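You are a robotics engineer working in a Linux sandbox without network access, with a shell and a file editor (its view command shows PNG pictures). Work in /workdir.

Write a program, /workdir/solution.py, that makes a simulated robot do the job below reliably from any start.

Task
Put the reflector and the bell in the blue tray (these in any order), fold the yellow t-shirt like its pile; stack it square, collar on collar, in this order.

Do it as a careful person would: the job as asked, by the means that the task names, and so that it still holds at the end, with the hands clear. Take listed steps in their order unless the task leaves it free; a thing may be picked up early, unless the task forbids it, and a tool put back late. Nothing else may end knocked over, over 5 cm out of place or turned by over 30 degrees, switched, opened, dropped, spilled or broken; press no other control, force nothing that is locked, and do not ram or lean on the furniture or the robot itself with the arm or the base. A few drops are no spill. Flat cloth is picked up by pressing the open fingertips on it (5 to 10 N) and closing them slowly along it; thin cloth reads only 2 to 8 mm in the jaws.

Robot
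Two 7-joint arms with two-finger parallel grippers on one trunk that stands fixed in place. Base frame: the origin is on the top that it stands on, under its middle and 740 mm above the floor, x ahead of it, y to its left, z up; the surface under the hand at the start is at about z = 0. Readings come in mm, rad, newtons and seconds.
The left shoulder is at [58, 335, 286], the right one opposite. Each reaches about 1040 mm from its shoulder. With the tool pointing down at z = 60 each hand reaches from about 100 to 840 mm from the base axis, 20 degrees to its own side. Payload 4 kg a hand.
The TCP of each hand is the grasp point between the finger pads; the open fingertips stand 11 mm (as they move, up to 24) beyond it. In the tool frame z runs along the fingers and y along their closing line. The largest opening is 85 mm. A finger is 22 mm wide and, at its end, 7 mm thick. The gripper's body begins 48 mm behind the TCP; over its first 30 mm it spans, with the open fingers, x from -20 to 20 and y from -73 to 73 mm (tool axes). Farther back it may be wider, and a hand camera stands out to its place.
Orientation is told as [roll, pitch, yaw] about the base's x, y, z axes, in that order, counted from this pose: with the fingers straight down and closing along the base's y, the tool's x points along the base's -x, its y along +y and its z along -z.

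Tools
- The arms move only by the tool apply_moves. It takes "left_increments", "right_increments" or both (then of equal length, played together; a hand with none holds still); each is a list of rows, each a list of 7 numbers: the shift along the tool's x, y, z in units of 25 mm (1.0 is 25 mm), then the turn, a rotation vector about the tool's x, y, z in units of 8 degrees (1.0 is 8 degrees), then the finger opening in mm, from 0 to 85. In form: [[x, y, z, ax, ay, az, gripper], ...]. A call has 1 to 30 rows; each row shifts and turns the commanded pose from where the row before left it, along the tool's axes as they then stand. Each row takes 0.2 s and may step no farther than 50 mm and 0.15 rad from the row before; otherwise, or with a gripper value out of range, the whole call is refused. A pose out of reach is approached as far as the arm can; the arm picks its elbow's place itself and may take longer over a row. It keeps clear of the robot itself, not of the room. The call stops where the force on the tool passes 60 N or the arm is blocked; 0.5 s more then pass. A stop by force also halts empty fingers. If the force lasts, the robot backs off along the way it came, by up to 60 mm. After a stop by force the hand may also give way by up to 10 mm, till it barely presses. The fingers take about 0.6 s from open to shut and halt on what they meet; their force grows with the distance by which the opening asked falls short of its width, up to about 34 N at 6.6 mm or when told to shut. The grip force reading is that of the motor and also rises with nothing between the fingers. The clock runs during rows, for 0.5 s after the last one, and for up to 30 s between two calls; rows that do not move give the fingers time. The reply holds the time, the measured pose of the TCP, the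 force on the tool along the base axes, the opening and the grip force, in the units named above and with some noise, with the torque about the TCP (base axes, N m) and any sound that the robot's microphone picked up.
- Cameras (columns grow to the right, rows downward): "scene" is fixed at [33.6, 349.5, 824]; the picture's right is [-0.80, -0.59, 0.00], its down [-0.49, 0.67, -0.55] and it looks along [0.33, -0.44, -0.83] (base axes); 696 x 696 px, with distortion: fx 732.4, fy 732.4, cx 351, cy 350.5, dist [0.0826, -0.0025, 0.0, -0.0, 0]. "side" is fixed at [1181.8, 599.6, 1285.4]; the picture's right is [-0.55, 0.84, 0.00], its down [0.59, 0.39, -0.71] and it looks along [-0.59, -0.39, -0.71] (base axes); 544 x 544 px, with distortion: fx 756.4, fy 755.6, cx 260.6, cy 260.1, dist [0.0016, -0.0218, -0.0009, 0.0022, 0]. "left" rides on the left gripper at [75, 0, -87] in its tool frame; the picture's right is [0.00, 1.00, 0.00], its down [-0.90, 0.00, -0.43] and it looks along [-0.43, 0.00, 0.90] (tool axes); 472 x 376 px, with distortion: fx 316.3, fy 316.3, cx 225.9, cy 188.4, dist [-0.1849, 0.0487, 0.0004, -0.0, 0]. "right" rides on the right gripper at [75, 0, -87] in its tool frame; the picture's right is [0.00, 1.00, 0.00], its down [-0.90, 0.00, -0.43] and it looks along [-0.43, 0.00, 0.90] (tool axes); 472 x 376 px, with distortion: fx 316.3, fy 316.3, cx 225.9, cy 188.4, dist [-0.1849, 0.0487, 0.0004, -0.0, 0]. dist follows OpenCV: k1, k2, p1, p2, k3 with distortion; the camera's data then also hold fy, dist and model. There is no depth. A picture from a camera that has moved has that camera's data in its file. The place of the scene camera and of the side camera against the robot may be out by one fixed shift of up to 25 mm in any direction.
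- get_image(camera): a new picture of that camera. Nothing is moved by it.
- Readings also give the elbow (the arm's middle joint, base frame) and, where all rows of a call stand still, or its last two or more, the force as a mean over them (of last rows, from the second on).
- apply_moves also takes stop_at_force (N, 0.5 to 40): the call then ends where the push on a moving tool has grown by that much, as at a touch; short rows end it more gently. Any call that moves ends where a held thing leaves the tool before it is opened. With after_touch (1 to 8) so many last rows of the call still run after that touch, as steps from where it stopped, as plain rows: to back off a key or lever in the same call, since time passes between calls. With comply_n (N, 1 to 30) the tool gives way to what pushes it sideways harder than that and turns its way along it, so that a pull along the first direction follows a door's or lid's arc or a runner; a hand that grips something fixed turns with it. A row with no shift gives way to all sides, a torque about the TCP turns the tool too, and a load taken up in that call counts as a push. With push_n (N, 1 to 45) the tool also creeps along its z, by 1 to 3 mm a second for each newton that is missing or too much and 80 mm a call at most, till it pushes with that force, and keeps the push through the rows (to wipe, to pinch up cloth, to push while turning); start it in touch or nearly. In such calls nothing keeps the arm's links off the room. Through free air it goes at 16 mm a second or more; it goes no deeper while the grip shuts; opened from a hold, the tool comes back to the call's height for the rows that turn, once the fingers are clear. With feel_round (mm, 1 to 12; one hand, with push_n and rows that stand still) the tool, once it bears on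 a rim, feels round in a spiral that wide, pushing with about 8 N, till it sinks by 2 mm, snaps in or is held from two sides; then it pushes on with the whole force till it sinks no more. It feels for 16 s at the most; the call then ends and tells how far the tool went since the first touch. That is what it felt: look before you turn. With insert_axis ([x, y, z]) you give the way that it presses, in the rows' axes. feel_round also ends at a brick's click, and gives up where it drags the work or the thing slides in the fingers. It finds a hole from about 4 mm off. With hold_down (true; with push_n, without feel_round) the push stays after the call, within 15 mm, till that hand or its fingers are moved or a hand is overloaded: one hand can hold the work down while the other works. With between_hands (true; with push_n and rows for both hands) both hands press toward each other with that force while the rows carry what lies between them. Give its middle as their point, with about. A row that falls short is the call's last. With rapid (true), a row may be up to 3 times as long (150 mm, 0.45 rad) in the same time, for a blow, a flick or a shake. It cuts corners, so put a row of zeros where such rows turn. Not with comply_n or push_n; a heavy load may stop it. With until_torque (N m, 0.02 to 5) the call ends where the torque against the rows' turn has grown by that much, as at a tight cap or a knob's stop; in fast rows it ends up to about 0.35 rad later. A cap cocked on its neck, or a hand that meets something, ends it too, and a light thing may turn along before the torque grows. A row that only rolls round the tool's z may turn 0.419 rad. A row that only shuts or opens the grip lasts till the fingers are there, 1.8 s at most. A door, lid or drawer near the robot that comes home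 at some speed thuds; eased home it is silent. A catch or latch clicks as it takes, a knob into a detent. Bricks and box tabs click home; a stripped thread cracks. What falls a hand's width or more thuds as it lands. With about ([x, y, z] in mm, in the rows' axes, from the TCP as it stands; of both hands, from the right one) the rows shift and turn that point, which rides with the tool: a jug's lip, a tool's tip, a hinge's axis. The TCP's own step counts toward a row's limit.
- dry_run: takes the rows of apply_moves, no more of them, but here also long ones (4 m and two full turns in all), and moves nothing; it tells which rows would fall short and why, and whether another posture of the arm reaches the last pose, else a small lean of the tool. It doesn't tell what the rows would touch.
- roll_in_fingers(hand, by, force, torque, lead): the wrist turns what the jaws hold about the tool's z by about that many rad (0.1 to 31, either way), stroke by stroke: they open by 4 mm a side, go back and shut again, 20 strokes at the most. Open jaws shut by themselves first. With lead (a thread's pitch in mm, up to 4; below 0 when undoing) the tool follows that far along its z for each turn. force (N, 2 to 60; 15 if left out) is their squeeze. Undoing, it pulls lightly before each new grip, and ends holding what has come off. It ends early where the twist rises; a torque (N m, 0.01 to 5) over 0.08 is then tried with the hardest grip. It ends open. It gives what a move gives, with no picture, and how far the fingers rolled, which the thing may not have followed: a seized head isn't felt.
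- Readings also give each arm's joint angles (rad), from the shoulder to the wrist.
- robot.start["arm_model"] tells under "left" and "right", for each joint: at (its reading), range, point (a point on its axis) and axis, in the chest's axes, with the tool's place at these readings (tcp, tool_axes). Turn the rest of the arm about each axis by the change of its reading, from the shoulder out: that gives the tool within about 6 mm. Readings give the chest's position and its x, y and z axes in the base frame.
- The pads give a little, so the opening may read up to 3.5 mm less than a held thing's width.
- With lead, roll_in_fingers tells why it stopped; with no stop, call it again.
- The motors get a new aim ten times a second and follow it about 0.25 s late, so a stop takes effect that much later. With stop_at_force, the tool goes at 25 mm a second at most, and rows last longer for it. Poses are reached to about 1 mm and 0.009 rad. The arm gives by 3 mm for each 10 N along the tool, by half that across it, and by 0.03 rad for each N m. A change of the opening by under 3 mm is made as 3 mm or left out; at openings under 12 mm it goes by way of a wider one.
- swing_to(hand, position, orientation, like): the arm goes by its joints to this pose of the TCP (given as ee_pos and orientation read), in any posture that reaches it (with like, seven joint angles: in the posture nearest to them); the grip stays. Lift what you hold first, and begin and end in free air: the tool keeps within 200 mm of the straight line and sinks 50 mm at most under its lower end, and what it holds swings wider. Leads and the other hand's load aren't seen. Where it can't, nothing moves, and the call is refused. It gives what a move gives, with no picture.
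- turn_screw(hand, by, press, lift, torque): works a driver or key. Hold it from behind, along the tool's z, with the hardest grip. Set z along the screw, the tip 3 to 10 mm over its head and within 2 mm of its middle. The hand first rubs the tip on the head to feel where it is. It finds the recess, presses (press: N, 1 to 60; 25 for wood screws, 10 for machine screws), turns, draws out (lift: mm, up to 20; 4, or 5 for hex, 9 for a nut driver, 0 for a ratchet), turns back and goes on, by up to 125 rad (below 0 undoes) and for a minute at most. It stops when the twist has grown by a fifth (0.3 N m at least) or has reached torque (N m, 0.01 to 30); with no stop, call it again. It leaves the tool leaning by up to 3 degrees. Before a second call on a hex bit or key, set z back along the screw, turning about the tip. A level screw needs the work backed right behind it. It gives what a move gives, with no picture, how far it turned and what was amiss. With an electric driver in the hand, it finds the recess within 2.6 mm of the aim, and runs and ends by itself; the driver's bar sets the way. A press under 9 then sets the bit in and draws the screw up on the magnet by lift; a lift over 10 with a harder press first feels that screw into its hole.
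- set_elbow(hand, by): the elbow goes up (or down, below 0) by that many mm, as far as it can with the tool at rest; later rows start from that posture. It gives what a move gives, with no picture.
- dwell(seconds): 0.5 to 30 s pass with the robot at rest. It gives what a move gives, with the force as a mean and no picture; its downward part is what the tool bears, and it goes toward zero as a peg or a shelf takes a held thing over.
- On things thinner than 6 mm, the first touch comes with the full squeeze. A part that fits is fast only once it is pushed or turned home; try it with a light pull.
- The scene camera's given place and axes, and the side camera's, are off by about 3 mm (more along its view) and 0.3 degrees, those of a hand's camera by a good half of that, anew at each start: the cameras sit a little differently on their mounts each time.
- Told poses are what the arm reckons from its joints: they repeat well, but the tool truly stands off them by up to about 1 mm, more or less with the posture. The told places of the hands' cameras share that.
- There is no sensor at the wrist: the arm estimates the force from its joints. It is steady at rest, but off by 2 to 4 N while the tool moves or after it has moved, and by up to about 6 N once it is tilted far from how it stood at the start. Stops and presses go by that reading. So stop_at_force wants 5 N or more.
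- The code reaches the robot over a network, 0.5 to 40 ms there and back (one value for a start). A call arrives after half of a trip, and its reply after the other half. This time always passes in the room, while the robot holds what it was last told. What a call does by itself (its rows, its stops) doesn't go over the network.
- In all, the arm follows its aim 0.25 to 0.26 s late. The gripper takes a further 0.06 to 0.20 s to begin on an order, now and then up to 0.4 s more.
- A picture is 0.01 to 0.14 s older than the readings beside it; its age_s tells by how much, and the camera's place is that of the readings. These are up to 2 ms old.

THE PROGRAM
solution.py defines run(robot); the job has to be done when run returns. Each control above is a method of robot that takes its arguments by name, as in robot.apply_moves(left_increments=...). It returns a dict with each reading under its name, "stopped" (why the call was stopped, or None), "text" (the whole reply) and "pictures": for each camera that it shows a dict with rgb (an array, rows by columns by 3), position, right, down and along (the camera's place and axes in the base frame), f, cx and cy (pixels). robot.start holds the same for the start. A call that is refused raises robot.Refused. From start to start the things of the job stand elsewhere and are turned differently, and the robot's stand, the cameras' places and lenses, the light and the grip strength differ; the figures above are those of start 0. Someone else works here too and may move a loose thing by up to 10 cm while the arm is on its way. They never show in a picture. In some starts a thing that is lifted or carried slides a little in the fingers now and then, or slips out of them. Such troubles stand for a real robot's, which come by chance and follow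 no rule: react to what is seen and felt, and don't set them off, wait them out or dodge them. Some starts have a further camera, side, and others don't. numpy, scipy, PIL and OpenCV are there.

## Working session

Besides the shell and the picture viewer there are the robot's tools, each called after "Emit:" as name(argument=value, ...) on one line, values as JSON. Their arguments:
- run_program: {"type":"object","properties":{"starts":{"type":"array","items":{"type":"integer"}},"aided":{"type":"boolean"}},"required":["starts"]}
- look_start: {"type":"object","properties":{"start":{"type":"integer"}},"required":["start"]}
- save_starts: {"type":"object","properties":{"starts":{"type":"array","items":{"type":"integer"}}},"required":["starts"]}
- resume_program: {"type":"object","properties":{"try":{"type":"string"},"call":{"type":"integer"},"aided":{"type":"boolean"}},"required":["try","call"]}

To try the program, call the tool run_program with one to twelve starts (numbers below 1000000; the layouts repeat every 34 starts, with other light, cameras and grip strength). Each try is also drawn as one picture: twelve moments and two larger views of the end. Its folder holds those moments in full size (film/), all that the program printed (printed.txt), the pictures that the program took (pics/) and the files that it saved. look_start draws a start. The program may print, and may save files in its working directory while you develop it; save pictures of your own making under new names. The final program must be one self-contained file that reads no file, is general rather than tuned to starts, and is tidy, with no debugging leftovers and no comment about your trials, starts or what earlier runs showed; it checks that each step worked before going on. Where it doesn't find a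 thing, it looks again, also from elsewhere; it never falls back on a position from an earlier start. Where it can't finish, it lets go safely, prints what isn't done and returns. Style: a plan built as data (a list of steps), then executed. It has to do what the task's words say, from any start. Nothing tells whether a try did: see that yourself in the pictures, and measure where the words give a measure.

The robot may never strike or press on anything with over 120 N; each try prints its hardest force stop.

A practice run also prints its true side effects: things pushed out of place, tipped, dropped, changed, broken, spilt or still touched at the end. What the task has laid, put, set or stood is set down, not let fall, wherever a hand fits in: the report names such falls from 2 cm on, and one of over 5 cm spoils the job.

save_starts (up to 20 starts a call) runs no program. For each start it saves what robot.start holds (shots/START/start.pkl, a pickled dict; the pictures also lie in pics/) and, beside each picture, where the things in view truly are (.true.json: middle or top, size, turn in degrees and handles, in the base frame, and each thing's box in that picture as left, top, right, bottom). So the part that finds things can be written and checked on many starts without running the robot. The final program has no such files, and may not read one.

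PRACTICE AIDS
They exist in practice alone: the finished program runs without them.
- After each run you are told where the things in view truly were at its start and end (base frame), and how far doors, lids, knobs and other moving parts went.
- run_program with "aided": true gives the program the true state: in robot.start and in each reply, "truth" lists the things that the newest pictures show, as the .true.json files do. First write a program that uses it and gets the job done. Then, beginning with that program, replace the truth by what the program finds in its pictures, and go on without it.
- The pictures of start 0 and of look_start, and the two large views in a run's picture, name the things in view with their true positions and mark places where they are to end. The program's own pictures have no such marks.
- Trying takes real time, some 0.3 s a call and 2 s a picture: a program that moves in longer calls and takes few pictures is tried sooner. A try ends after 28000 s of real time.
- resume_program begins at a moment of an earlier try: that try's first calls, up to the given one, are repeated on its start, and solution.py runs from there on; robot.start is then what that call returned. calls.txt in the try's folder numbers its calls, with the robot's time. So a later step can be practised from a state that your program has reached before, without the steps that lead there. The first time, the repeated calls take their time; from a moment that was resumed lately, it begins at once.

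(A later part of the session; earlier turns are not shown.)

```bash
cd /workdir && ls && ls dev src runs && wc -l src/*.py dev/*.py && cat src/a_head.py src/b_arm.py
```

```text
dev
pics
runs
shots
solution.py
src
start0
view
dev:
base0.py
base1.py
build.sh
e1.py
e2.py
e3.py
e4.py
hooks.py
lib.py
maps.py
marks.py
mock.py
mont.py
overview.py
rect.py
t.py
t_close.py
t_find.py
t_model.py
t_mosaic.py
util.py
x1.py
x2.py
x3.py

runs:
003_start0
004_start0
004_start22
005_start14
006_start0
006_start14
007_start1
007_start10
007_start14
007_start16
008_start1
008_start112
008_start14
008_start16
008_start35
008_start43
008_start48
008_start50
008_start78
008_start82
008_start84
008_start9
009_start0
009_start11
009_start12
009_start17
009_start18
009_start2
009_start20
009_start25
009_start3
009_start4
009_start6
009_start7
010_start39
010_start42
010_start43
010_start47
010_start48
010_start49
010_start53
010_start55
010_start56
010_start57
010_start58
010_start60

src:
a_head.py
b_arm.py
c_move.py
d_look.py
e_find.py
f_scene.py
   81 src/a_head.py
  200 src/b_arm.py
  147 src/c_move.py
  139 src/d_look.py
  156 src/e_find.py
  206 src/f_scene.py
   40 dev/base0.py
   55 dev/base1.py
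   15 dev/e1.py
   23 dev/e2.py
   43 dev/e3.py
   28 dev/e4.py
   27 dev/hooks.py
   16 dev/lib.py
   29 dev/maps.py
   16 dev/marks.py
   37 dev/mock.py
   15 dev/mont.py
   17 dev/overview.py
   21 dev/rect.py
    9 dev/t.py
   20 dev/t_close.py
   15 dev/t_find.py
   17 dev/t_model.py
    9 dev/t_mosaic.py
   14 dev/util.py
  144 dev/x1.py
   10 dev/x2.py
   10 dev/x3.py
 1559 total
"""Put the reflector and the bell in the tray, fold the t-shirt and stack it on its pile.

Lengths are in mm and angles in rad, in the robot's base frame. A hand's pose is the array
(x, y, z, yaw, lean_x, lean_y): the place of the shut fingertips, the turn about the vertical,
and the angle by which the fingers point away from straight down, as a vector on the table.
"""
import itertools
from dataclasses import dataclass, field

import cv2
import numpy as np
from scipy import ndimage
from scipy.optimize import least_squares
from scipy.spatial.transform import Rotation

HANDS = ("left", "right")
SIDE = {"left": 1.0, "right": -1.0}
OTHER = {"left": "right", "right": "left"}


class Setback(Exception):
    """A step did not go as planned; the scene has to be looked at again."""


def unit(v):
    v = np.asarray(v, float)
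    return v / np.maximum(np.linalg.norm(v, axis=-1, keepdims=True), 1e-9)


def heading(angle):
    return np.stack([np.cos(angle), np.sin(angle)], -1)


def bearing(v):
    v = np.asarray(v, float)
    return np.arctan2(v[..., 1], v[..., 0])


def across(v):
    """A vector on the table, turned left by a right angle."""
    v = np.asarray(v, float)
    return np.stack([-v[..., 1], v[..., 0]], -1)


def wrap(angle, period=2 * np.pi):
    return (angle + period / 2) % period - period / 2


def over(value):
    return np.maximum(value, 0.0)


def at_height(xy, z):
    return np.array([xy[0], xy[1], z], float)


@dataclass
class Box:
    """An upright box on the table: its length lies along the direction angle."""
    middle: np.ndarray
    angle: float
    length: float
    width: float
    height: float = 0.0

    def local(self, xy):
        d = np.asarray(xy, float)[..., :2] - self.middle
        axis = heading(self.angle)
        return np.stack([d @ axis, d @ across(axis)], -1)

    def point(self, along, aside=0.0):
        axis = heading(self.angle)
        return self.middle + np.multiply.outer(along, axis) + np.multiply.outer(aside, across(axis))

    def corners(self):
        return self.point(np.array([1, 1, -1, -1]) * self.length / 2, np.array([1, -1, -1, 1]) * self.width / 2)

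    def distance(self, xy):
        """Distance from the outline; negative inside."""
        d = np.abs(self.local(xy)) - [self.length / 2, self.width / 2]
        return np.linalg.norm(over(d), axis=-1) + np.minimum(d.max(-1), 0)


# ---------------------------------------------------------------- the arms' geometry

TOOL_DOWN = np.diag([-1.0, 1.0, -1.0])
UPPER_ARM, FOREARM, WRIST_TO_TCP, TCP_TO_TIP = 421.0, 314.0, 309.5, 24.0
SHOULDER = {hand: np.array([60.0, 330.0 * SIDE[hand], 286.0]) for hand in HANDS}
# Balls (x, y, z, radius) that cover a hand, in its tool frame; the first are the fingers.
HAND_BALLS = np.array([
    (0, 0, 0, 24), (0, 36, -45, 31), (0, -36, -45, 31), (0, 0, -95, 45), (-45, 0, -95, 32), (75, 0, -87, 27),
    (55, 22, -175, 34), (55, -22, -175, 34), (0, 0, -160, 44), (0, 0, -235, 50), (0, 0, -310, 58)], float)
ARM_RADII = np.concatenate([HAND_BALLS[:, 3], [52, 52, 52, 65, 60, 58, 58, 58]])
COLUMN_BALLS = {hand: np.array([(*SHOULDER[hand][:2], z, r) for z, r in
                                ((30, 50), (90, 50), (150, 50), (215, 54), (286, 60))]) for hand in HANDS}
MAST_BALLS = np.array([(0, 0, 25, 55), (0, 0, 75, 58)] + [(-15, 0, z, 40) for z in range(130, 900, 60)], float)
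PITCHES = np.radians(np.arange(-52.5, 53, 7.5))
ROLLS = np.radians([-36, -24, -12, 0, 12, 24, 36])
TOO_TIGHT = 30.0


def tool_axes(pose):
    """The tool's axes, as the columns of a matrix, for any array of poses."""
    flat = np.reshape(pose, (-1, 6))
    zero = np.zeros(len(flat))
    lean = Rotation.from_rotvec(np.stack([flat[:, 5], -flat[:, 4], zero], -1)).as_matrix()
    yaw = Rotation.from_rotvec(np.stack([zero, zero, flat[:, 3]], -1)).as_matrix()
    return (lean @ yaw @ TOOL_DOWN).reshape(np.shape(pose)[:-1] + (3, 3))


def tcp_of(pose):
    return pose[..., :3] - TCP_TO_TIP * tool_axes(pose)[..., 2]


def easy_yaw(hand, xy):
    """The yaw that leaves the last joint in the middle of its range."""
    return bearing(np.asarray(xy)[..., :2] - SHOULDER[hand][:2]) + SIDE[hand] * np.pi


def pose_from_reading(hand, reading):
    axes = Rotation.from_euler("xyz", reading[hand + "_orientation"]).as_matrix() @ TOOL_DOWN
    tip = np.array(reading[hand + "_ee_pos"]) + TCP_TO_TIP * axes[:, 2]
    lean = unit(axes[:2, 2]) * np.arccos(np.clip(-axes[2, 2], -1, 1))
    upright = Rotation.from_rotvec([-lean[1], lean[0], 0]).as_matrix() @ axes
    rough = easy_yaw(hand, tip) - SIDE[hand] * reading[hand + "_joint angles"][6]
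    return np.array([*tip, rough + wrap(bearing(-upright[:2, 0]) - rough), *lean])


def posture(hand, pose):
    """The arm with its elbow up: joint angles, shoulder-to-wrist distance and covering balls."""
    axes = tool_axes(pose)
    tool_x, tool_z = axes[..., 0], axes[..., 2]
    tcp = pose[..., :3] - TCP_TO_TIP * tool_z
    wrist = tcp - WRIST_TO_TCP * tool_z
    reach = wrist - SHOULDER[hand]
    span = np.linalg.norm(reach, axis=-1)
    held = np.clip(span, 200, UPPER_ARM + FOREARM - 1)
    swing = bearing(reach)
    out = np.concatenate([heading(swing), np.zeros(swing.shape + (1,))], -1)
    aside = np.cross([0.0, 0.0, 1.0], out)
    lift = (np.arctan2(np.hypot(reach[..., 0], reach[..., 1]), reach[..., 2])
            - np.arccos((UPPER_ARM ** 2 + held ** 2 - FOREARM ** 2) / (2 * UPPER_ARM * held)))
    bend = np.arccos((held ** 2 - UPPER_ARM ** 2 - FOREARM ** 2) / (2 * UPPER_ARM * FOREARM))
    elbow = SHOULDER[hand] + UPPER_ARM * (np.sin(lift)[..., None] * out + np.cos(lift)[..., None] * [0, 0, 1.0])
    fore = unit(wrist - elbow)
    twist = np.arctan2((tool_z * aside).sum(-1), (tool_z * np.cross(aside, fore)).sum(-1))
    nod = np.arccos(np.clip((fore * tool_z).sum(-1), -1, 1))
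    hinge = unit(np.cross(fore, tool_z))
    rough = pose[..., 3] - swing - SIDE[hand] * np.pi
    exact = np.arctan2((tool_x * hinge).sum(-1), (tool_x * np.cross(tool_z, hinge)).sum(-1))
    roll = rough + wrap(exact - rough)
    joints = np.stack([-SIDE[hand] * swing, lift, 0 * lift, bend, twist, nod, -SIDE[hand] * roll], -1)
    links = ([wrist + k * (elbow - wrist) for k in (0.25, 0.5, 0.75, 1.0)]
             + [elbow + k * (SHOULDER[hand] - elbow) for k in (0.2, 0.4, 0.6, 0.8)])
    balls = np.concatenate([tcp[..., None, :] + np.swapaxes(axes @ HAND_BALLS[:, :3].T, -1, -2),
                            np.stack(links, -2)], -2)
    return joints, span, balls


def gap(balls, radii, others, other_radii):
    """The least distance between two sets of balls."""
    a, b = balls.astype(np.float32), others.astype(np.float32)
    squared = (a * a).sum(-1)[..., :, None] + (b * b).sum(-1)[..., None, :] - 2 * a @ np.swapaxes(b, -1, -2)
    return (np.sqrt(over(squared)) - (radii[:, None] + other_radii).astype(np.float32)).min((-1, -2))


def crowding(clearance, wanted):
    return (over(wanted - clearance) / wanted) ** 2 * 10 + over(-clearance) * 4


def strain(hand, pose, boxes):
    """How near poses come to joint limits, singular postures and fixed things; also the arm's balls."""
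    joints, span, balls = posture(hand, pose)
    lift, twist, nod, roll = joints[..., 1], joints[..., 4], joints[..., 5], joints[..., 6]
    cost = 10 * ((over(275 - span) / 18) ** 2 + (over(span - 690) / 20) ** 2 + (over(0.2 - lift) / 0.1) ** 2
                 + (over(0.55 - nod) / 0.12) ** 2 + (over(nod - 1.75) / 0.12) ** 2
                 + (over(np.abs(twist) - 0.8) / 0.3) ** 2 + (over(np.abs(roll) - 2.3) / 0.25) ** 2)
    fixed = np.concatenate([MAST_BALLS, COLUMN_BALLS[OTHER[hand]]])
    own, count = COLUMN_BALLS[hand], len(HAND_BALLS)
    cost += crowding(gap(balls, ARM_RADII, fixed[:, :3], fixed[:, 3]), 20)
    cost += crowding(gap(balls[..., :count, :], ARM_RADII[:count], own[:, :3], own[:, 3]), 20)
    body, radii = balls[..., 1:count, :], ARM_RADII[1:count]
    room = body[..., 2] - radii
    for box in boxes:
        room = np.minimum(room, np.hypot(over(box.distance(body)), over(body[..., 2] - box.height)) - radii)
    return cost + crowding(room.min(-1), 10), balls


@dataclass
class Track:
    """Where one hand's fingertips go, and what is asked of the hand's orientation on the way."""
    points: np.ndarray
    level: list                 # at which points both fingertips have to be equally high
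    closing: float = 0.0        # the wished direction of the closing line at the first point
    insist: float = 0.0         # how much that direction matters
    turns: list = None          # the hand's turn since the first point
    leans: np.ndarray = None    # the wished lean
    poses: dict = field(default_factory=dict)   # whole poses that are fixed, by index
    rigid: bool = False         # what is held has to stay level, so the hand's tilt may not change


class Choices:
    """All orientations that a hand could take along a track, with their own cost."""

    def __init__(self, hand, track, boxes):
        points = np.asarray(track.points, float)
        count = len(points)
        turns = np.zeros(count) if track.turns is None else np.asarray(track.turns, float)
        wished = np.zeros((count, 2)) if track.leans is None else np.asarray(track.leans, float)
        if track.poses:
            index, pose = next(iter(track.poses.items()))
            yaws = np.array([pose[3] - turns[index]])
        else:
            easy = easy_yaw(hand, points[0])
            yaws = easy + wrap(track.closing + np.pi / 2 - easy, np.pi / 12) + np.arange(-10, 11) * np.pi / 12
        self.first = track.insist * np.sin(yaws + np.pi / 2 - track.closing) ** 2
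        self.first += 0.15 * (yaws - easy_yaw(hand, points[0])) ** 2
        self.poses, self.costs, self.balls, self.rigid = [], [], [], track.rigid
        for k, point in enumerate(points):
            tilts = np.array(list(itertools.product(PITCHES, [0.0] if track.level[k] else ROLLS)))
            yaw = (yaws + turns[k])[:, None]
            poses = np.zeros((len(yaws), len(tilts), 6))
            poses[..., :3], poses[..., 3] = point, yaw
            poses[..., 4:] = tilts[:, :1] * heading(yaw) + tilts[:, 1:] * across(heading(yaw))
            if k in track.poses:
                poses = np.array(track.poses[k])[None, None]
            cost, balls = strain(hand, poses, boxes)
            weight = 9.0 if track.level[k] else 2.0
            cost = cost + weight * ((poses[..., 4:] - wished[k]) ** 2).sum(-1)
            self.poses.append(poses)
            self.costs.append(cost * (k not in track.poses))
            self.balls.append(balls)

    def best(self, other=None):
        """The cheapest smooth choice beside the other arm's balls: poses, balls, own cost, crowding."""
        total, links, meeting = self.first[:, None], [], []
        for k, poses in enumerate(self.poses):
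            meeting.append(0 * self.costs[k] if other is None
                           else crowding(gap(self.balls[k], ARM_RADII, other[k], ARM_RADII), 35))
            if k:
                change = poses[:, :, None, 4:] - self.poses[k - 1][:, None, :, 4:]
                change = 1e3 * (1 - np.eye(len(PITCHES))) if self.rigid else 4.0 * (change ** 2).sum(-1)
                options = total[:, None, :] + change
                links.append(options.argmin(-1))
                total = options.min(-1)
            total = total + self.costs[k] + meeting[k]
        yaw, tilt = np.unravel_index(total.argmin(), total.shape)
        cost, chosen = total[yaw, tilt], [tilt]
        for link in reversed(links):
            chosen.insert(0, link[yaw, chosen[0]])
        met = sum(m[yaw, t] for m, t in zip(meeting, chosen))
        return (np.array([p[yaw, t] for p, t in zip(self.poses, chosen)]),
                [b[yaw, t] for b, t in zip(self.balls, chosen)], cost - met, met)


def orient(tracks, boxes, resting=None):
    """Poses for the hands along their tracks (a hand without one rests), and the cost per point."""
    choices = {hand: Choices(hand, track, boxes) for hand, track in tracks.items()}
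    count = len(next(iter(tracks.values())).points)
    if len(tracks) == 1:
        (hand, choice), = choices.items()
        still = None if resting is None else [posture(OTHER[hand], resting[OTHER[hand]])[2]] * count
        poses, _, cost, met = choice.best(still)
        return {hand: poses}, (cost + met) / count
    results = []
    for hand in HANDS:
        picked = {hand: choices[hand].best()}
        for _ in range(3):
            hand = OTHER[hand]
            picked[hand] = choices[hand].best(picked[OTHER[hand]][1])
        results.append(({h: picked[h][0] for h in HANDS},
                        (sum(picked[h][2] for h in HANDS) + picked[hand][3]) / count))
    return min(results, key=lambda result: result[1])


def worst_strain(paths, boxes):
    """The highest strain of both arms along paths of equal length, between their points too."""
    fine = {hand: np.concatenate([p[:1]] + [np.linspace(a, b, 4)[1:] for a, b in zip(p, p[1:])])
            for hand, p in paths.items()}
    cost, balls = zip(*(strain(hand, fine[hand], boxes) for hand in HANDS))
    return float((np.maximum(*cost) + crowding(gap(balls[0], ARM_RADII, balls[1], ARM_RADII), 35)).max())
```

```bash
cd /workdir && cat src/c_move.py src/d_look.py
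```

```text
# ---------------------------------------------------------------- moving the arms

ROW_SHIFT, ROW_TURN, ROWS_PER_CALL = 46.0, 0.135, 30
OPEN, CLEAR_HEIGHT = 85.0, 150.0


def turned(vectors, angle):
    return np.cos(angle)[..., None] * vectors + np.sin(angle)[..., None] * across(vectors)


def to_polar(hand, pose):
    """A pose as seen from the shoulder: bearing, radius, height, yaw off the easy one, lean out and aside."""
    out = pose[:2] - SHOULDER[hand][:2]
    angle = bearing(out)
    return np.array([angle, np.linalg.norm(out), pose[2], pose[3] - easy_yaw(hand, pose), *turned(pose[4:], -angle)])


def from_polar(hand, polar):
    polar = np.asarray(polar, float)
    angle = polar[..., 0]
    return np.concatenate([SHOULDER[hand][:2] + polar[..., 1:2] * heading(angle), polar[..., 2:3],
                           (angle + SIDE[hand] * np.pi + polar[..., 3])[..., None],
                           turned(polar[..., 4:], angle)], -1)


def route(hand, start, goal, height):
    """Poses that lead up from start, round the shoulder and down to goal."""
    ends = [to_polar(hand, pose) for pose in (start, goal)]
    if np.linalg.norm(goal[:2] - start[:2]) > 30 or np.abs(goal[3:] - start[3:]).max() > 0.2:
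        for end in ends:
            end[2] = max(end[2], height)
    return np.concatenate([[start], from_polar(hand, np.linspace(*ends, 4)), [goal]])


class Arms:
    """Both arms: the poses they were sent to, and the moves from there."""

    def __init__(self, robot):
        self.robot = robot
        self.boxes = []
        self.grip = {hand: OPEN for hand in HANDS}
        self.rows = {hand: [] for hand in HANDS}
        self.busy = set()
        self.reading = robot.start
        self.pose = self.measured()

    def measured(self):
        return {hand: pose_from_reading(hand, self.reading) for hand in HANDS}

    def width(self, hand):
        return self.reading[hand + "_gripper_width"]

    def call(self, control, **arguments):
        try:
            self.reading = getattr(self.robot, control)(**arguments)
        except self.robot.Refused as refusal:
            self.pose = self.measured()
            raise Setback(f"{control} was refused: {refusal}")

    def add(self, poses=None, grips=None, step=ROW_SHIFT, rows=1):
        """Append rows that lead straight to the poses; the openings hold from the first of them."""
        poses, grips = poses or {}, grips or {}
        for hand, pose in poses.items():
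            shift = np.linalg.norm(tcp_of(pose) - tcp_of(self.pose[hand]))
            turn = np.linalg.norm(pose[3:] - self.pose[hand][3:])
            rows = max(rows, int(np.ceil(shift / step)), int(np.ceil(turn / ROW_TURN)))
        if not rows:
            return
        self.grip.update(grips)
        self.busy.update(poses, grips)
        for hand in HANDS:
            way = np.linspace(self.pose[hand], poses.get(hand, self.pose[hand]), rows + 1)
            axes = tool_axes(way)
            back = np.swapaxes(axes[:-1], 1, 2)
            shifts = (back @ np.diff(tcp_of(way), axis=0)[..., None])[..., 0] / 25
            turns = np.degrees(Rotation.from_matrix(back @ axes[1:]).as_rotvec()) / 8
            self.rows[hand] += np.column_stack([shifts, turns, np.full(rows, self.grip[hand])]).tolist()
            self.pose[hand] = way[-1]

    def play(self, **options):
        """Run the rows collected so far. Without options, the hands have to arrive."""
        rows, busy = self.rows, self.busy or set(HANDS)
        self.rows, self.busy = {hand: [] for hand in HANDS}, set()
        stopped = None
        for first in range(0, len(rows["left"]), ROWS_PER_CALL):
            part = {hand: rows[hand][first:first + ROWS_PER_CALL] for hand in busy}
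            self.call("apply_moves", **{hand + "_increments": part[hand] for hand in busy}, **options)
            stopped = self.reading["stopped"]
            if stopped or "out of reach" in self.reading["text"]:
                break
        measured = self.measured()
        short = max(np.linalg.norm(tcp_of(measured[hand]) - tcp_of(self.pose[hand])) for hand in HANDS) > 12
        if stopped or short or options:
            self.pose.update({hand: measured[hand] for hand in busy})
        if (stopped or short) and not options:
            raise Setback(f"the move ended early: {stopped or 'out of reach'}")
        return stopped

    def follow(self, paths, step=ROW_SHIFT):
        for poses in zip(*paths.values()):
            moved = {hand: pose for hand, pose in zip(paths, poses) if np.abs(pose - self.pose[hand]).max() > 1e-6}
            self.add(moved, step=step, rows=0)

    def swing(self, hand, pose):
        """Go to a pose by the joints, in the posture with the elbow up."""
        turn = Rotation.from_matrix(tool_axes(pose) @ TOOL_DOWN).as_euler("xyz")
        self.call("swing_to", hand=hand, position=tcp_of(pose).tolist(), orientation=turn.tolist(),
                  like=posture(hand, pose)[0].tolist())
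        self.pose[hand] = self.measured()[hand]

    def aside(self, hand, others, sight=None):
        """A resting pose that is clear of the other hand's poses and of the balls in sight."""
        polar = np.array([(SIDE[hand] * angle, radius, z, 0, 0, 0) for angle in np.radians(np.arange(-20, 91, 15))
                          for radius in (350, 480) for z in (240, 380)])
        poses = np.concatenate([[self.pose[hand]], from_polar(hand, polar)])
        cost, balls = strain(hand, poses, self.boxes)
        other = posture(OTHER[hand], np.reshape(others, (-1, 6)))[2]
        cost += crowding(gap(balls[:, None], ARM_RADII, other[None], ARM_RADII).min(1), 90)
        if sight is not None:
            cost += crowding(gap(balls, ARM_RADII, sight, np.full(len(sight), 25.0)), 20)
        cost += np.linalg.norm(poses[:, :3] - self.pose[hand][:3], axis=1) / 300 + over(CLEAR_HEIGHT - poses[:, 2])
        return poses[cost.argmin()]

    def travel(self, goals, grips=None):
        """Append the easiest way through free air to the goals, and set the openings on the way."""
        goals = {**self.pose, **goals}
        orders = [[goals]]
        for first in HANDS:
            second = OTHER[first]
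            out_of_the_way = self.aside(second, route(first, self.pose[first], goals[first], CLEAR_HEIGHT))
            orders.append([{first: goals[first]}, {second: goals[second]}])
            orders.append([{second: out_of_the_way}, {first: goals[first]}, {second: goals[second]}])
        options = []
        for order, height in itertools.product(orders, (CLEAR_HEIGHT, 300.0)):
            at, legs = dict(self.pose), []
            for leg in order:
                legs.append({hand: route(hand, at[hand], leg.get(hand, at[hand]), height) for hand in HANDS})
                at.update(leg)
            paths = {hand: np.concatenate([leg[hand] for leg in legs]) for hand in HANDS}
            options.append((worst_strain(paths, self.boxes) + 2 * len(order) + height / 150, paths))
        cost, paths = min(options, key=lambda option: option[0])
        if cost > 4 * TOO_TIGHT + worst_strain({hand: self.pose[hand][None] for hand in HANDS}, self.boxes):
            raise Setback("there is no free way for the arms")
        self.follow({hand: path[:2] for hand, path in paths.items()})
        self.grip.update(grips or {})
        self.busy.update(grips or {})
        self.follow({hand: path[2:] for hand, path in paths.items()})
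# ---------------------------------------------------------------- looking

CAMERA_PLACE = np.array([75.0, 0.0, -87.0])
CAMERA_AXES = np.array([[0.0, 1.0, 0.0], [-0.90, 0.0, -0.43], [-0.43, 0.0, 0.90]]).T


class Sheet:
    """A map of square cells on the table; rows grow with x and columns with y."""

    def __init__(self, low, high, cell):
        self.low, self.cell = np.asarray(low, float), cell
        self.shape = tuple(np.ceil((np.asarray(high) - self.low) / cell).astype(int))
        self.xy = self.place(np.stack(np.indices(self.shape), -1))

    @classmethod
    def around(cls, middle, reach, cell):
        return cls(np.asarray(middle) - reach, np.asarray(middle) + reach, cell)

    def place(self, cells):
        return self.low + self.cell * np.asarray(cells)

    def read(self, image, xy, outside=0.0):
        cells = np.moveaxis((np.asarray(xy)[..., :2] - self.low) / self.cell, -1, 0)
        flat = ndimage.map_coordinates(image, cells.reshape(2, -1), output=np.float32, order=1, cval=outside)
        return flat.reshape(cells.shape[1:])


def behind_fingers(x, y):
    """Which places of a hand camera's picture (in focal lengths from its middle) the open fingers hide."""
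    return (y > 0.115) & (np.abs(x) > 0.305 + 0.35 * over(y - 0.27))


class View:
    """One picture of a hand's camera, with the parts that show the robot itself masked."""

    def __init__(self, picture, balls):
        self.rgb = np.asarray(picture["rgb"])
        self.position = np.asarray(picture["position"], float)
        self.axes = np.array([picture[key] for key in ("right", "down", "along")], float).T
        self.focal = np.array([picture["f"], picture.get("fy", picture["f"])])
        self.middle = np.array([picture["cx"], picture["cy"]])
        self.dist = picture.get("dist", [0.0] * 5)
        rows, columns = np.indices(self.rgb.shape[:2])
        hidden = behind_fingers((columns - self.middle[0]) / self.focal[0], (rows - self.middle[1]) / self.focal[1])
        hidden = hidden.astype(np.uint8)
        for *centre, radius in balls:
            sight = centre - self.position
            first = unit(np.cross(sight, self.axes[:, 0]))
            ring = heading(np.linspace(0, 2 * np.pi, 16)) @ np.array([first, unit(np.cross(sight, first))])
            outline = self.pixels(centre + 1.1 * radius * ring)
            outline = outline[outline[:, 0] > -999]
            if len(outline) > 2:
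                cv2.fillConvexPoly(hidden, cv2.convexHull(outline.astype(np.int32)), 1)
        self.free = 1 - hidden
        self.free[[0, -1]] = self.free[:, [0, -1]] = 0

    def pixels(self, points):
        local = (points - self.position) @ self.axes
        x, y = (local[..., k] / np.maximum(local[..., 2], 1.0) for k in (0, 1))
        k1, k2, p1, p2, k3 = self.dist
        r = np.minimum(x * x + y * y, 3.0)
        gain = 1 + r * (k1 + r * (k2 + r * k3))
        bent = np.stack([x * gain + 2 * p1 * x * y + p2 * (r + 2 * x * x),
                         y * gain + 2 * p2 * x * y + p1 * (r + 2 * y * y)], -1)
        return np.where((r < 3.0)[..., None], bent * self.focal + self.middle, -1000.0)

    def top(self, sheet, z):
        """The picture laid onto the level plane at height z, and where it shows that plane."""
        where = self.pixels(np.dstack([sheet.xy, np.full(sheet.shape, z)])).astype(np.float32)
        return (cv2.remap(self.rgb, where, None, cv2.INTER_CUBIC),
                cv2.remap(self.free, where, None, cv2.INTER_NEAREST) > 0)


class Mosaic:
    """Several pictures as one: each place is taken from the one that sees it most steeply."""

    def __init__(self, views):
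        self.views = views

    def top(self, sheet, z):
        image, best = np.zeros(sheet.shape + (3,), np.uint8), np.zeros(sheet.shape)
        for view in self.views:
            rgb, seen = view.top(sheet, z)
            steepness = seen / (1 + np.linalg.norm(sheet.xy - view.position[:2], axis=-1))
            image[steepness > best] = rgb[steepness > best]
            best = np.maximum(best, steepness)
        return image, best > 0


def viewpoint(arms, points, hands=HANDS, nearest=230.0, avoid=()):
    """The hand and the pose from which the points are all seen, as near and as steeply as may be."""
    aim = points.mean(0)
    offsets = np.arange(-270, 271, 54)
    grid = np.array(list(itertools.product(offsets, offsets, (150, 210, 280, 350, 420, 490),
                                           np.radians(np.arange(-90, 91, 30)), np.radians([-12, 0, 12, 25, 38]))))
    best = []
    for hand in hands:
        tips = np.column_stack([aim[:2] + grid[:, :2], grid[:, 2]])
        yaws = easy_yaw(hand, tips) + grid[:, 3]
        poses = np.column_stack([tips, yaws, -grid[:, 4:] * heading(yaws)])
        axes = tool_axes(poses)
        cameras = tips + axes @ (CAMERA_PLACE - [0, 0, TCP_TO_TIP])
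        local = (points[None] - cameras[:, None]) @ axes @ CAMERA_AXES
        x, y = (local[..., k] / np.maximum(local[..., 2], 1.0) for k in (0, 1))
        hidden = (np.abs(x) > 0.72) | (np.abs(y) > 0.58) | behind_fingers(x, y)
        sight = aim - cameras
        distance = np.linalg.norm(sight, axis=1)
        cost = (40 * hidden.mean(1) + np.abs(distance - nearest) / 80 + 10 * (1 - (sight[:, 2] / distance) ** 2)
                + np.abs(poses[:, 3] - arms.pose[hand][3]) * 0.25
                + np.linalg.norm(tips - arms.pose[hand][:3], axis=1) / 700)
        for view in avoid:
            cost += over(120 - np.linalg.norm(cameras - view.position, axis=1)) / 20
        reachable = np.linalg.norm(tips - (WRIST_TO_TCP + TCP_TO_TIP) * axes[..., 2] - SHOULDER[hand], axis=1) < 700
        few = np.argsort(cost + 100 * ~reachable)[:600]
        cost = cost[few] + strain(hand, poses[few], arms.boxes)[0]
        best.append((cost.min(), hand, poses[few[cost.argmin()]], cameras[few[cost.argmin()]]))
    return min(best, key=lambda choice: choice[0])[1:]


def snap(arms, hand):
    fixed = np.concatenate([MAST_BALLS, *COLUMN_BALLS.values()])
    other = np.column_stack([posture(OTHER[hand], arms.pose[OTHER[hand]])[2], ARM_RADII])
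    return View(arms.robot.get_image(camera=hand)["pictures"][hand], np.concatenate([fixed, other]))


def look_at(arms, points, **wishes):
    """Take a picture that shows the points, with the other arm out of the way."""
    hand, pose, camera = viewpoint(arms, points, **wishes)
    sight = np.linspace(points, np.tile(camera, (len(points), 1)), 8).reshape(-1, 3)
    arms.travel({hand: pose, OTHER[hand]: arms.aside(OTHER[hand], pose, sight)}, {hand: OPEN})
    arms.add(grips={hand: OPEN})
    arms.play()
    return snap(arms, hand)


def disc(middle, radius, z=0.0):
    """Points that stand for a round patch."""
    ring = np.asarray(middle)[:2] + radius * heading(np.arange(12) * np.pi / 6)
    return np.column_stack([ring, np.full(12, z)])
```

```bash
cd /workdir && cat src/e_find.py src/f_scene.py
```

```text
# ---------------------------------------------------------------- finding things

TRAY_SIZE, PILE_SIZE = (170.0, 130.0, 35.0), (229.0, 189.0, 42.0)
REFLECTOR_SIZE, BELL_SIZE = (60.0, 36.0, 24.0), (56.0, 43.0, 35.0)
# Half the outline of a folded shirt, as (toward the collar, aside) from its middle.
FOLDED_HALF = [(-109, 0), (-109, 76), (-100, 84), (0, 88), (86, 90), (99, 64), (111, 50), (103, 25), (101, 0)]


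class Colours:
    """Which cells of a picture have which colour, told by ratios so that the brightness does not matter."""

    def __init__(self, rgb, seen):
        red, green, blue = np.moveaxis(np.log(cv2.GaussianBlur(rgb.astype(np.float32), (0, 0), 0.8) + 6), -1, 0)
        self.seen, self.light, self.warmth = seen, (red + green) / 2, red - blue
        yellowness = 2 * green - red - blue
        brown = seen & (self.warmth > 0.35) & (self.warmth < 1.1) & (np.abs(yellowness) < 0.25)
        self.table_warmth, plain = np.median([self.warmth[brown], yellowness[brown]], 1) if brown.any() else (0.65, 0)
        self.table = brown & (self.warmth > self.table_warmth - 0.25)
        self.yellow = seen & (yellowness > plain + 0.27) & (self.warmth > 0.6)
        self.blue = seen & (green - blue < -0.14) & (self.warmth < -0.2)
        self.red = seen & (red - green > 0.9)


def smoothed(mask, cells):
    return cv2.GaussianBlur(mask.astype(np.float32), (0, 0), cells) > 0.5


def blobs(mask, sheet, least):
    """The connected parts of a mask with at least that area, holes filled, the largest first."""
    labels, count = ndimage.label(mask)
    areas = np.bincount(labels.ravel(), minlength=count + 1)[1:] * sheet.cell ** 2
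    return [ndimage.binary_fill_holes(labels == k + 1) for k in np.argsort(-areas) if areas[k] >= least]


def enclosing_box(xy, height=0.0):
    middle, size, degrees = cv2.minAreaRect(np.asarray(xy, np.float32))
    angle = np.radians(degrees + (90 if size[1] > size[0] else 0))
    return Box(np.array(middle), angle, max(size), min(size), height)


def signed_distance(mask, sheet):
    """For each cell the distance from the mask's edge; negative inside."""
    inside, outside = (cv2.distanceTransform(m.astype(np.uint8), cv2.DIST_L2, 5) for m in (mask, ~mask))
    return (outside - inside + mask - 0.5) * sheet.cell


def mirrored(half):
    half = np.array(half, float)
    return np.concatenate([half, half[::-1] * [1, -1]])


def evenly(line, spacing):
    """Points at even distances along a line."""
    way = np.concatenate([[0], np.cumsum(np.linalg.norm(np.diff(line, axis=0), axis=1))])
    steps = np.linspace(0, way[-1], max(int(way[-1] / spacing), 2), endpoint=False)
    return np.stack([np.interp(steps, way, line[:, k]) for k in (0, 1)], -1)


def fit_outline(sheet, mask, outline, guess):
    """The place and angle (x, y, angle) at which an outline lies best on a mask's edge, and its misfits."""
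    distance = signed_distance(mask, sheet)

    def misfit(place):
        return sheet.read(distance, place[:2] + turned(outline, place[2] / 100), 50.0)

    start = np.array([guess[0], guess[1], guess[2] * 100])
    best = least_squares(lambda step: misfit(start + step - 1), np.ones(3), loss="cauchy", f_scale=5.0, diff_step=0.2)
    place = start + best.x - 1
    return place * [1, 1, 0.01], misfit(place)


def print_mask(colours, cloth, sheet):
    """The cells of a cloth that bear the grey print."""
    inner = signed_distance(cloth, sheet) < -12
    if not (inner & colours.seen).any():
        return inner
    return inner & colours.seen & (colours.warmth < 0.78 * np.median(colours.warmth[inner & colours.seen]))


def find_tray(view, sheet, allowed=True):
    colours = Colours(*view.top(sheet, TRAY_SIZE[2]))
    for blob in blobs(colours.blue & allowed, sheet, 6000):
        box = enclosing_box(sheet.xy[blob], TRAY_SIZE[2])
        if abs(box.length - TRAY_SIZE[0]) < 22 and abs(box.width - TRAY_SIZE[1]) < 22:
            return Box(box.middle, box.angle, *TRAY_SIZE)


def find_reflector(view, sheet, allowed=True):
    colours = Colours(*view.top(sheet, 20.0))
    for blob in blobs(colours.red & allowed, sheet, 450):
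        box = enclosing_box(sheet.xy[blob], REFLECTOR_SIZE[2])
        if 45 < box.length < 80 and 14 < box.width < 55 and colours.seen[box.distance(sheet.xy) < 4].all():
            return box


def find_bell(view, sheet, allowed=True):
    """The bell is a grey disc with a sharp edge all round; its angle is that of its dark lever."""
    colours = Colours(*view.top(sheet, 16.0))
    radius = BELL_SIZE[1] / 2
    steps = np.arange(-int(36 / sheet.cell), int(36 / sheet.cell) + 1) * sheet.cell
    inner = np.hypot(*np.meshgrid(steps, steps)) < radius - 2
    grey = cv2.filter2D(over(1 - np.abs(colours.warmth - 0.1) / 0.6), -1, inner / inner.sum())
    whole = cv2.blur(colours.seen.astype(np.float32), inner.shape, borderType=cv2.BORDER_CONSTANT) > 0.9
    places = sheet.xy[(grey > 0.5) & whole & allowed]
    if not len(places):
        return None
    angles = np.radians(np.arange(0, 360, 5))
    inside, outside = (places[:, None] + (radius + step) * heading(angles[::3]) for step in (-4, 4))
    edge = sum(np.abs(sheet.read(layer, inside) - sheet.read(layer, outside)) * weight
               for layer, weight in ((colours.warmth, 1.0), (colours.light, 0.4)))
    score = np.sort(edge, axis=1)[:, :16].mean(1)
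    if score.max() < 0.2:
        return None
    middle = places[score > 0.95 * score.max()]
    middle = middle[np.linalg.norm(middle - places[score.argmax()], axis=1) < 10].mean(0)
    spokes = middle + np.multiply.outer([radius + 4, radius + 7], heading(angles))
    shade = sheet.read(colours.light + over(colours.warmth) + colours.blue, spokes).mean(0)
    shade = ndimage.gaussian_filter1d(shade, 1.2, mode="wrap") - ndimage.median_filter(shade, 15, mode="wrap")
    return Box(middle, angles[shade.argmin()], *BELL_SIZE)


def find_pile(view, sheet, allowed=True):
    """The pile has the outline of a folded shirt and a print; its angle points to the collar."""
    colours = Colours(*view.top(sheet, PILE_SIZE[2] - 8))
    parts = blobs(colours.yellow & allowed, sheet, 20000)
    if not parts:
        return None
    cloth = np.any(parts, axis=0)
    printed, depth = print_mask(colours, cloth, sheet), -signed_distance(cloth, sheet)
    peaks, count = ndimage.label((depth > 60) & (depth > ndimage.maximum_filter(depth, int(90 / sheet.cell)) - 6))
    outline, fits = evenly(mirrored(FOLDED_HALF), 8), []
    for peak, angle in itertools.product(range(1, count + 1), np.radians(np.arange(0, 360, 45))):
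        place, misfit = fit_outline(sheet, cloth, outline, [*sheet.xy[peaks == peak].mean(0), angle])
        box = Box(place[:2], place[2], *PILE_SIZE)
        along = box.local(sheet.xy[printed & (box.distance(sheet.xy) < -15)])[:, 0]
        chest_print = ((along < 0).sum() - (along > 15).sum()) * sheet.cell ** 2
        fits.append((np.minimum(np.abs(misfit), 15).mean() - np.clip(chest_print / 400, -3, 3), box))
    misfit, box = min(fits, key=lambda fit: fit[0], default=(np.inf, None))
    return box if misfit < 4.5 else None


def table_map(views, sheet):
    """The table as a box, boxes for the foreign things on it, and the cells that have been seen."""
    table, foreign, seen = (np.zeros(sheet.shape) for _ in range(3))
    for view in views:
        colours = Colours(*view.top(sheet, 0.0))
        table += colours.table
        known = (colours.yellow | colours.blue | colours.red).astype(np.uint8)
        foreign += colours.seen & ~colours.table & ~cv2.dilate(known, np.ones((21, 21))).astype(bool)
        seen += colours.seen
    parts = blobs(smoothed(table > seen / 2, 2.0), sheet, 50000)
    if not parts:
        raise Setback("the table is not in sight")
    box = enclosing_box(sheet.xy[parts[0]])
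    things = blobs(smoothed((foreign == seen) & (seen > 0), 2.0) & (box.distance(sheet.xy) < -15), sheet, 4000)
    return box, [enclosing_box(sheet.xy[thing], 110.0) for thing in things], seen > 0
# ---------------------------------------------------------------- the scene and the small things

FINDERS = {"tray": (find_tray, 120.0), "pile": (find_pile, 165.0),
           "reflector": (find_reflector, 70.0), "bell": (find_bell, 70.0)}
# The overview: for each picture the hands' (bearing outward in degrees, radius, lean outward in degrees).
OVERVIEW = [{"left": (50, 400, 10), "right": (50, 400, 10)}, {"left": (0, 430, 20), "right": (0, 430, 20)},
            {"left": (-45, 450, 0)}]
CARRY_HEIGHT, TRAY_FLOOR, TRAY_SLOTS = 50.0, 4.0, (38.0, -38.0)


def raised(pose, height):
    return pose + [0, 0, height, 0, 0, 0]


def resting_on(pose):
    """The pose raised by as much as a leaning fingertip's edge lies below its middle."""
    return raised(pose, 7 * np.sin(np.linalg.norm(pose[4:])))


class Scene:
    """The arms and all that has been seen on the table."""

    def __init__(self, robot):
        self.arms = Arms(robot)
        self.sheet = Sheet((-250, -1150), (1050, 1150), 3.5)
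        self.views, self.fixed, self.things = [], [], {}
        self.table = self.seen = self.shirt = self.frame = None
        self.tried = []

    def note(self, name, box):
        self.things[name] = box
        self.arms.boxes = self.fixed + [box for name, box in self.things.items() if name in ("tray", "pile")]

    def map_table(self):
        self.table, self.fixed, self.seen = table_map(self.views, self.sheet)
        rear = -np.sign(across(heading(self.table.angle))[0]) * (self.table.width / 2 + 500)
        self.fixed.append(Box(self.table.point(0.0, rear), self.table.angle, 4000.0, 1000.0, 2000.0))

    def spot(self, name, views, sheet):
        allowed = self.table.distance(sheet.xy) < (-22 if name == "bell" else 10)
        return next(filter(None, (FINDERS[name][0](view, sheet, allowed) for view in views)), None)

    def places_to_search(self, near):
        """Patches that cover the table within reach: first those not seen yet, then those near a place."""
        places = self.sheet.xy[::70, ::70].reshape(-1, 2)
        reach = np.min([np.linalg.norm(places - SHOULDER[hand][:2], axis=1) for hand in HANDS], 0)
        places = places[(self.table.distance(places) < 60) & (places[:, 0] > 100) & (reach < 850)]
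        if near is not None:
            return places[np.argsort(np.linalg.norm(places - near, axis=1))]
        return places[np.argsort(self.sheet.read(cv2.blur(self.seen.astype(np.float32), (70, 70)), places))]

    def locate(self, name, hands=HANDS):
        """Measure a thing from close by; search the table if it is not where it was last seen."""
        radius, guess = FINDERS[name][1], self.things.get(name)
        places, views = iter(self.places_to_search(guess and guess.middle)), []
        for _ in range(16):
            if guess is None:
                place = next(places, None)
                if place is None:
                    break
                self.views.append(look_at(self.arms, disc(place, 230), avoid=views))
                self.map_table()
                guess = self.spot(name, self.views[-1:], self.sheet)
                continue
            views.append(look_at(self.arms, disc(guess.middle, radius), hands=hands, avoid=views))
            box = self.spot(name, views[-1:], Sheet.around(guess.middle, radius + 130, 1.5))
            if box and np.linalg.norm(box.middle - guess.middle) < 30:
                self.note(name, box)
                return box
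            guess = box
        raise Setback(f"the {name} was not found")


def survey(scene):
    """Bring the arms into their working posture and get an overview of the table."""
    arms = scene.arms
    for hand in sorted(HANDS, key=lambda hand: -SIDE[hand] * arms.pose[hand][1]):
        arms.swing(hand, from_polar(hand, [0, 400, 330, 0, 0, 0]))
    scene.views = []
    for stands in OVERVIEW:
        arms.travel({hand: from_polar(hand, [SIDE[hand] * np.radians(angle), radius, 450, 0, np.radians(lean), 0])
                     for hand, (angle, radius, lean) in stands.items()}, dict.fromkeys(HANDS, OPEN))
        arms.add()
        arms.play()
        scene.views += [snap(arms, hand) for hand in stands]
    scene.map_table()
    for name in FINDERS:
        box = scene.spot(name, [Mosaic(scene.views), *scene.views], scene.sheet)
        if box:
            scene.note(name, box)
    scene.locate("pile")
    scene.shirt = spot_shirt(scene, Mosaic(scene.views))


def spot_shirt(scene, view):
    """The box round the largest yellow cloth beside the pile."""
    xy = scene.sheet.xy
    loose = (scene.things["pile"].distance(xy) > 25) & (scene.table.distance(xy) < 30)
    parts = blobs(Colours(*view.top(scene.sheet, 20.0)).yellow & loose, scene.sheet, 9000)
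    return enclosing_box(xy[parts[0]], 110.0) if parts else None


def finger_room(middle, closing, opening, boxes):
    """The least distance from the two opened fingers to the boxes."""
    frame = Box(np.asarray(middle)[:2], closing, 0, 0)
    aside, along = np.meshgrid([-11, 0, 11], np.outer([1, -1], opening / 2 + np.array([0, 14])))
    return min((box.distance(frame.point(along, aside)).min() for box in boxes), default=np.inf)


def plan_pick(scene, name):
    """The hand, its opening and its poses (take, lift, carry, set down) for putting a thing in the tray."""
    thing, tray = scene.things[name], scene.things["tray"]
    heap = [scene.shirt] if scene.shirt else []
    others = [box for other, box in scene.things.items() if other != name] + heap
    slot = max((tray.point(along) for along in TRAY_SLOTS),
               key=lambda slot: min([box.distance(slot) for box in others if box is not tray] + [60]))
    grips = ([(90, thing.width), (0, thing.length)] if name == "reflector"
             else [(degrees, thing.width) for degrees in (90, 70, 110, 50, 130)])
    points = np.array([at_height(thing.middle, 3), at_height(thing.middle, CARRY_HEIGHT),
                       at_height(slot, CARRY_HEIGHT), at_height(slot, 3 + TRAY_FLOOR)])
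    options = []
    for (rank, (degrees, width)), hand, flip in itertools.product(enumerate(grips), HANDS, (False, True)):
        closing, opening = thing.angle + np.radians(degrees), min(width + 28, OPEN)
        turn = wrap(tray.angle + np.pi / 2 - closing, np.pi)
        turn -= flip * np.sign(turn) * np.pi
        track = Track(points, [True] * 4, closing, 400, [0, 0, turn, turn], rigid=True)
        poses, cost = orient({hand: track}, scene.fixed + heap + [scene.things["pile"]])
        cost += over(width - 45) / 5 + rank + abs(turn)
        cost += 3 * over(6 - finger_room(thing.middle, closing, opening, others))
        options.append((cost, hand, opening, width, np.array([resting_on(pose) for pose in poses[hand]])))
    cost, *choice = min(options, key=lambda option: option[0])
    if cost > 3 * TOO_TIGHT:
        raise Setback(f"the {name} is out of reach")
    return choice


def lower(arms, hand, pose, force):
    """Go down to a pose or until something is touched; tells how far above the pose the hand ended."""
    arms.add({hand: pose})
    arms.play(stop_at_force=force)
    return arms.pose[hand][2] - pose[2]


def in_tray(scene, name):
    thing = scene.things.get(name)
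    return thing is not None and scene.things["tray"].distance(thing.middle) < -15


def put_in_tray(scene, name):
    arms = scene.arms
    scene.locate("tray")
    scene.locate(name)
    if in_tray(scene, name):
        return
    hand, opening, width, (take, lift, carry, put) = plan_pick(scene, name)
    above = raised(take, 85)
    arms.travel({hand: above, OTHER[hand]: arms.aside(OTHER[hand], [above, take, carry])}, {hand: OPEN})
    arms.add(grips={hand: OPEN})
    arms.play()
    now = scene.spot(name, [snap(arms, hand)], Sheet.around(take[:2], 150, 1.5))
    if now and np.linalg.norm(now.middle - scene.things[name].middle) > 10:
        scene.note(name, now)
        raise Setback(f"the {name} has moved")
    arms.add({hand: lift}, {hand: opening})
    arms.play()
    if lower(arms, hand, take, 10) > 6:
        raise Setback(f"the fingers came down on something beside the {name}")
    arms.add(grips={hand: 0.0})
    arms.add(grips={hand: 0.0})
    arms.play()
    held = arms.width(hand)
    if abs(held - width) > 12:
        raise Setback(f"the {name} is not in the fingers")
    arms.add({hand: lift}, step=25)
    arms.add({hand: carry}, step=30)
    arms.play()
    if abs(arms.width(hand) - held) > 8:
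        raise Setback(f"the {name} slipped out")
    if lower(arms, hand, raised(put, -4), 7) > 26:
        arms.add({hand: carry})
        arms.add({hand: lift}, step=30)
        arms.play()
        lower(arms, hand, raised(take, -4), 7)
        raise Setback(f"the way into the tray was not free for the {name}")
    scene.note(name, Box(put[:2], 0.0, *BELL_SIZE))
    arms.add(grips={hand: min(held + 14, OPEN)}, rows=2)
    arms.add({hand: raised(put, 80)}, step=25)
    arms.play()
    scene.locate("tray")
    scene.locate(name)
    if not in_tray(scene, name):
        raise Setback(f"the {name} is not in the tray")


def let_go(arms):
    """Set down whatever the hands hold, right where they are, and lift them clear."""
    arms.pose = arms.measured()
    holding = [hand for hand in HANDS if arms.grip[hand] < 1 and arms.width(hand) > 1]
    if holding:
        arms.add({hand: raised(arms.pose[hand], min(60 - arms.pose[hand][2], 0)) for hand in holding}, step=25)
        arms.play(stop_at_force=8)
        for hand in holding:
            lower(arms, hand, resting_on(raised(arms.pose[hand], 4 - arms.pose[hand][2])), 7)
    arms.add(grips={hand: min(arms.width(hand) + 24, OPEN) for hand in HANDS if arms.grip[hand] < 30}, rows=2)
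    arms.add({hand: raised(arms.pose[hand], over(110 - arms.pose[hand][2])) for hand in HANDS}, step=25)
    arms.play()
```

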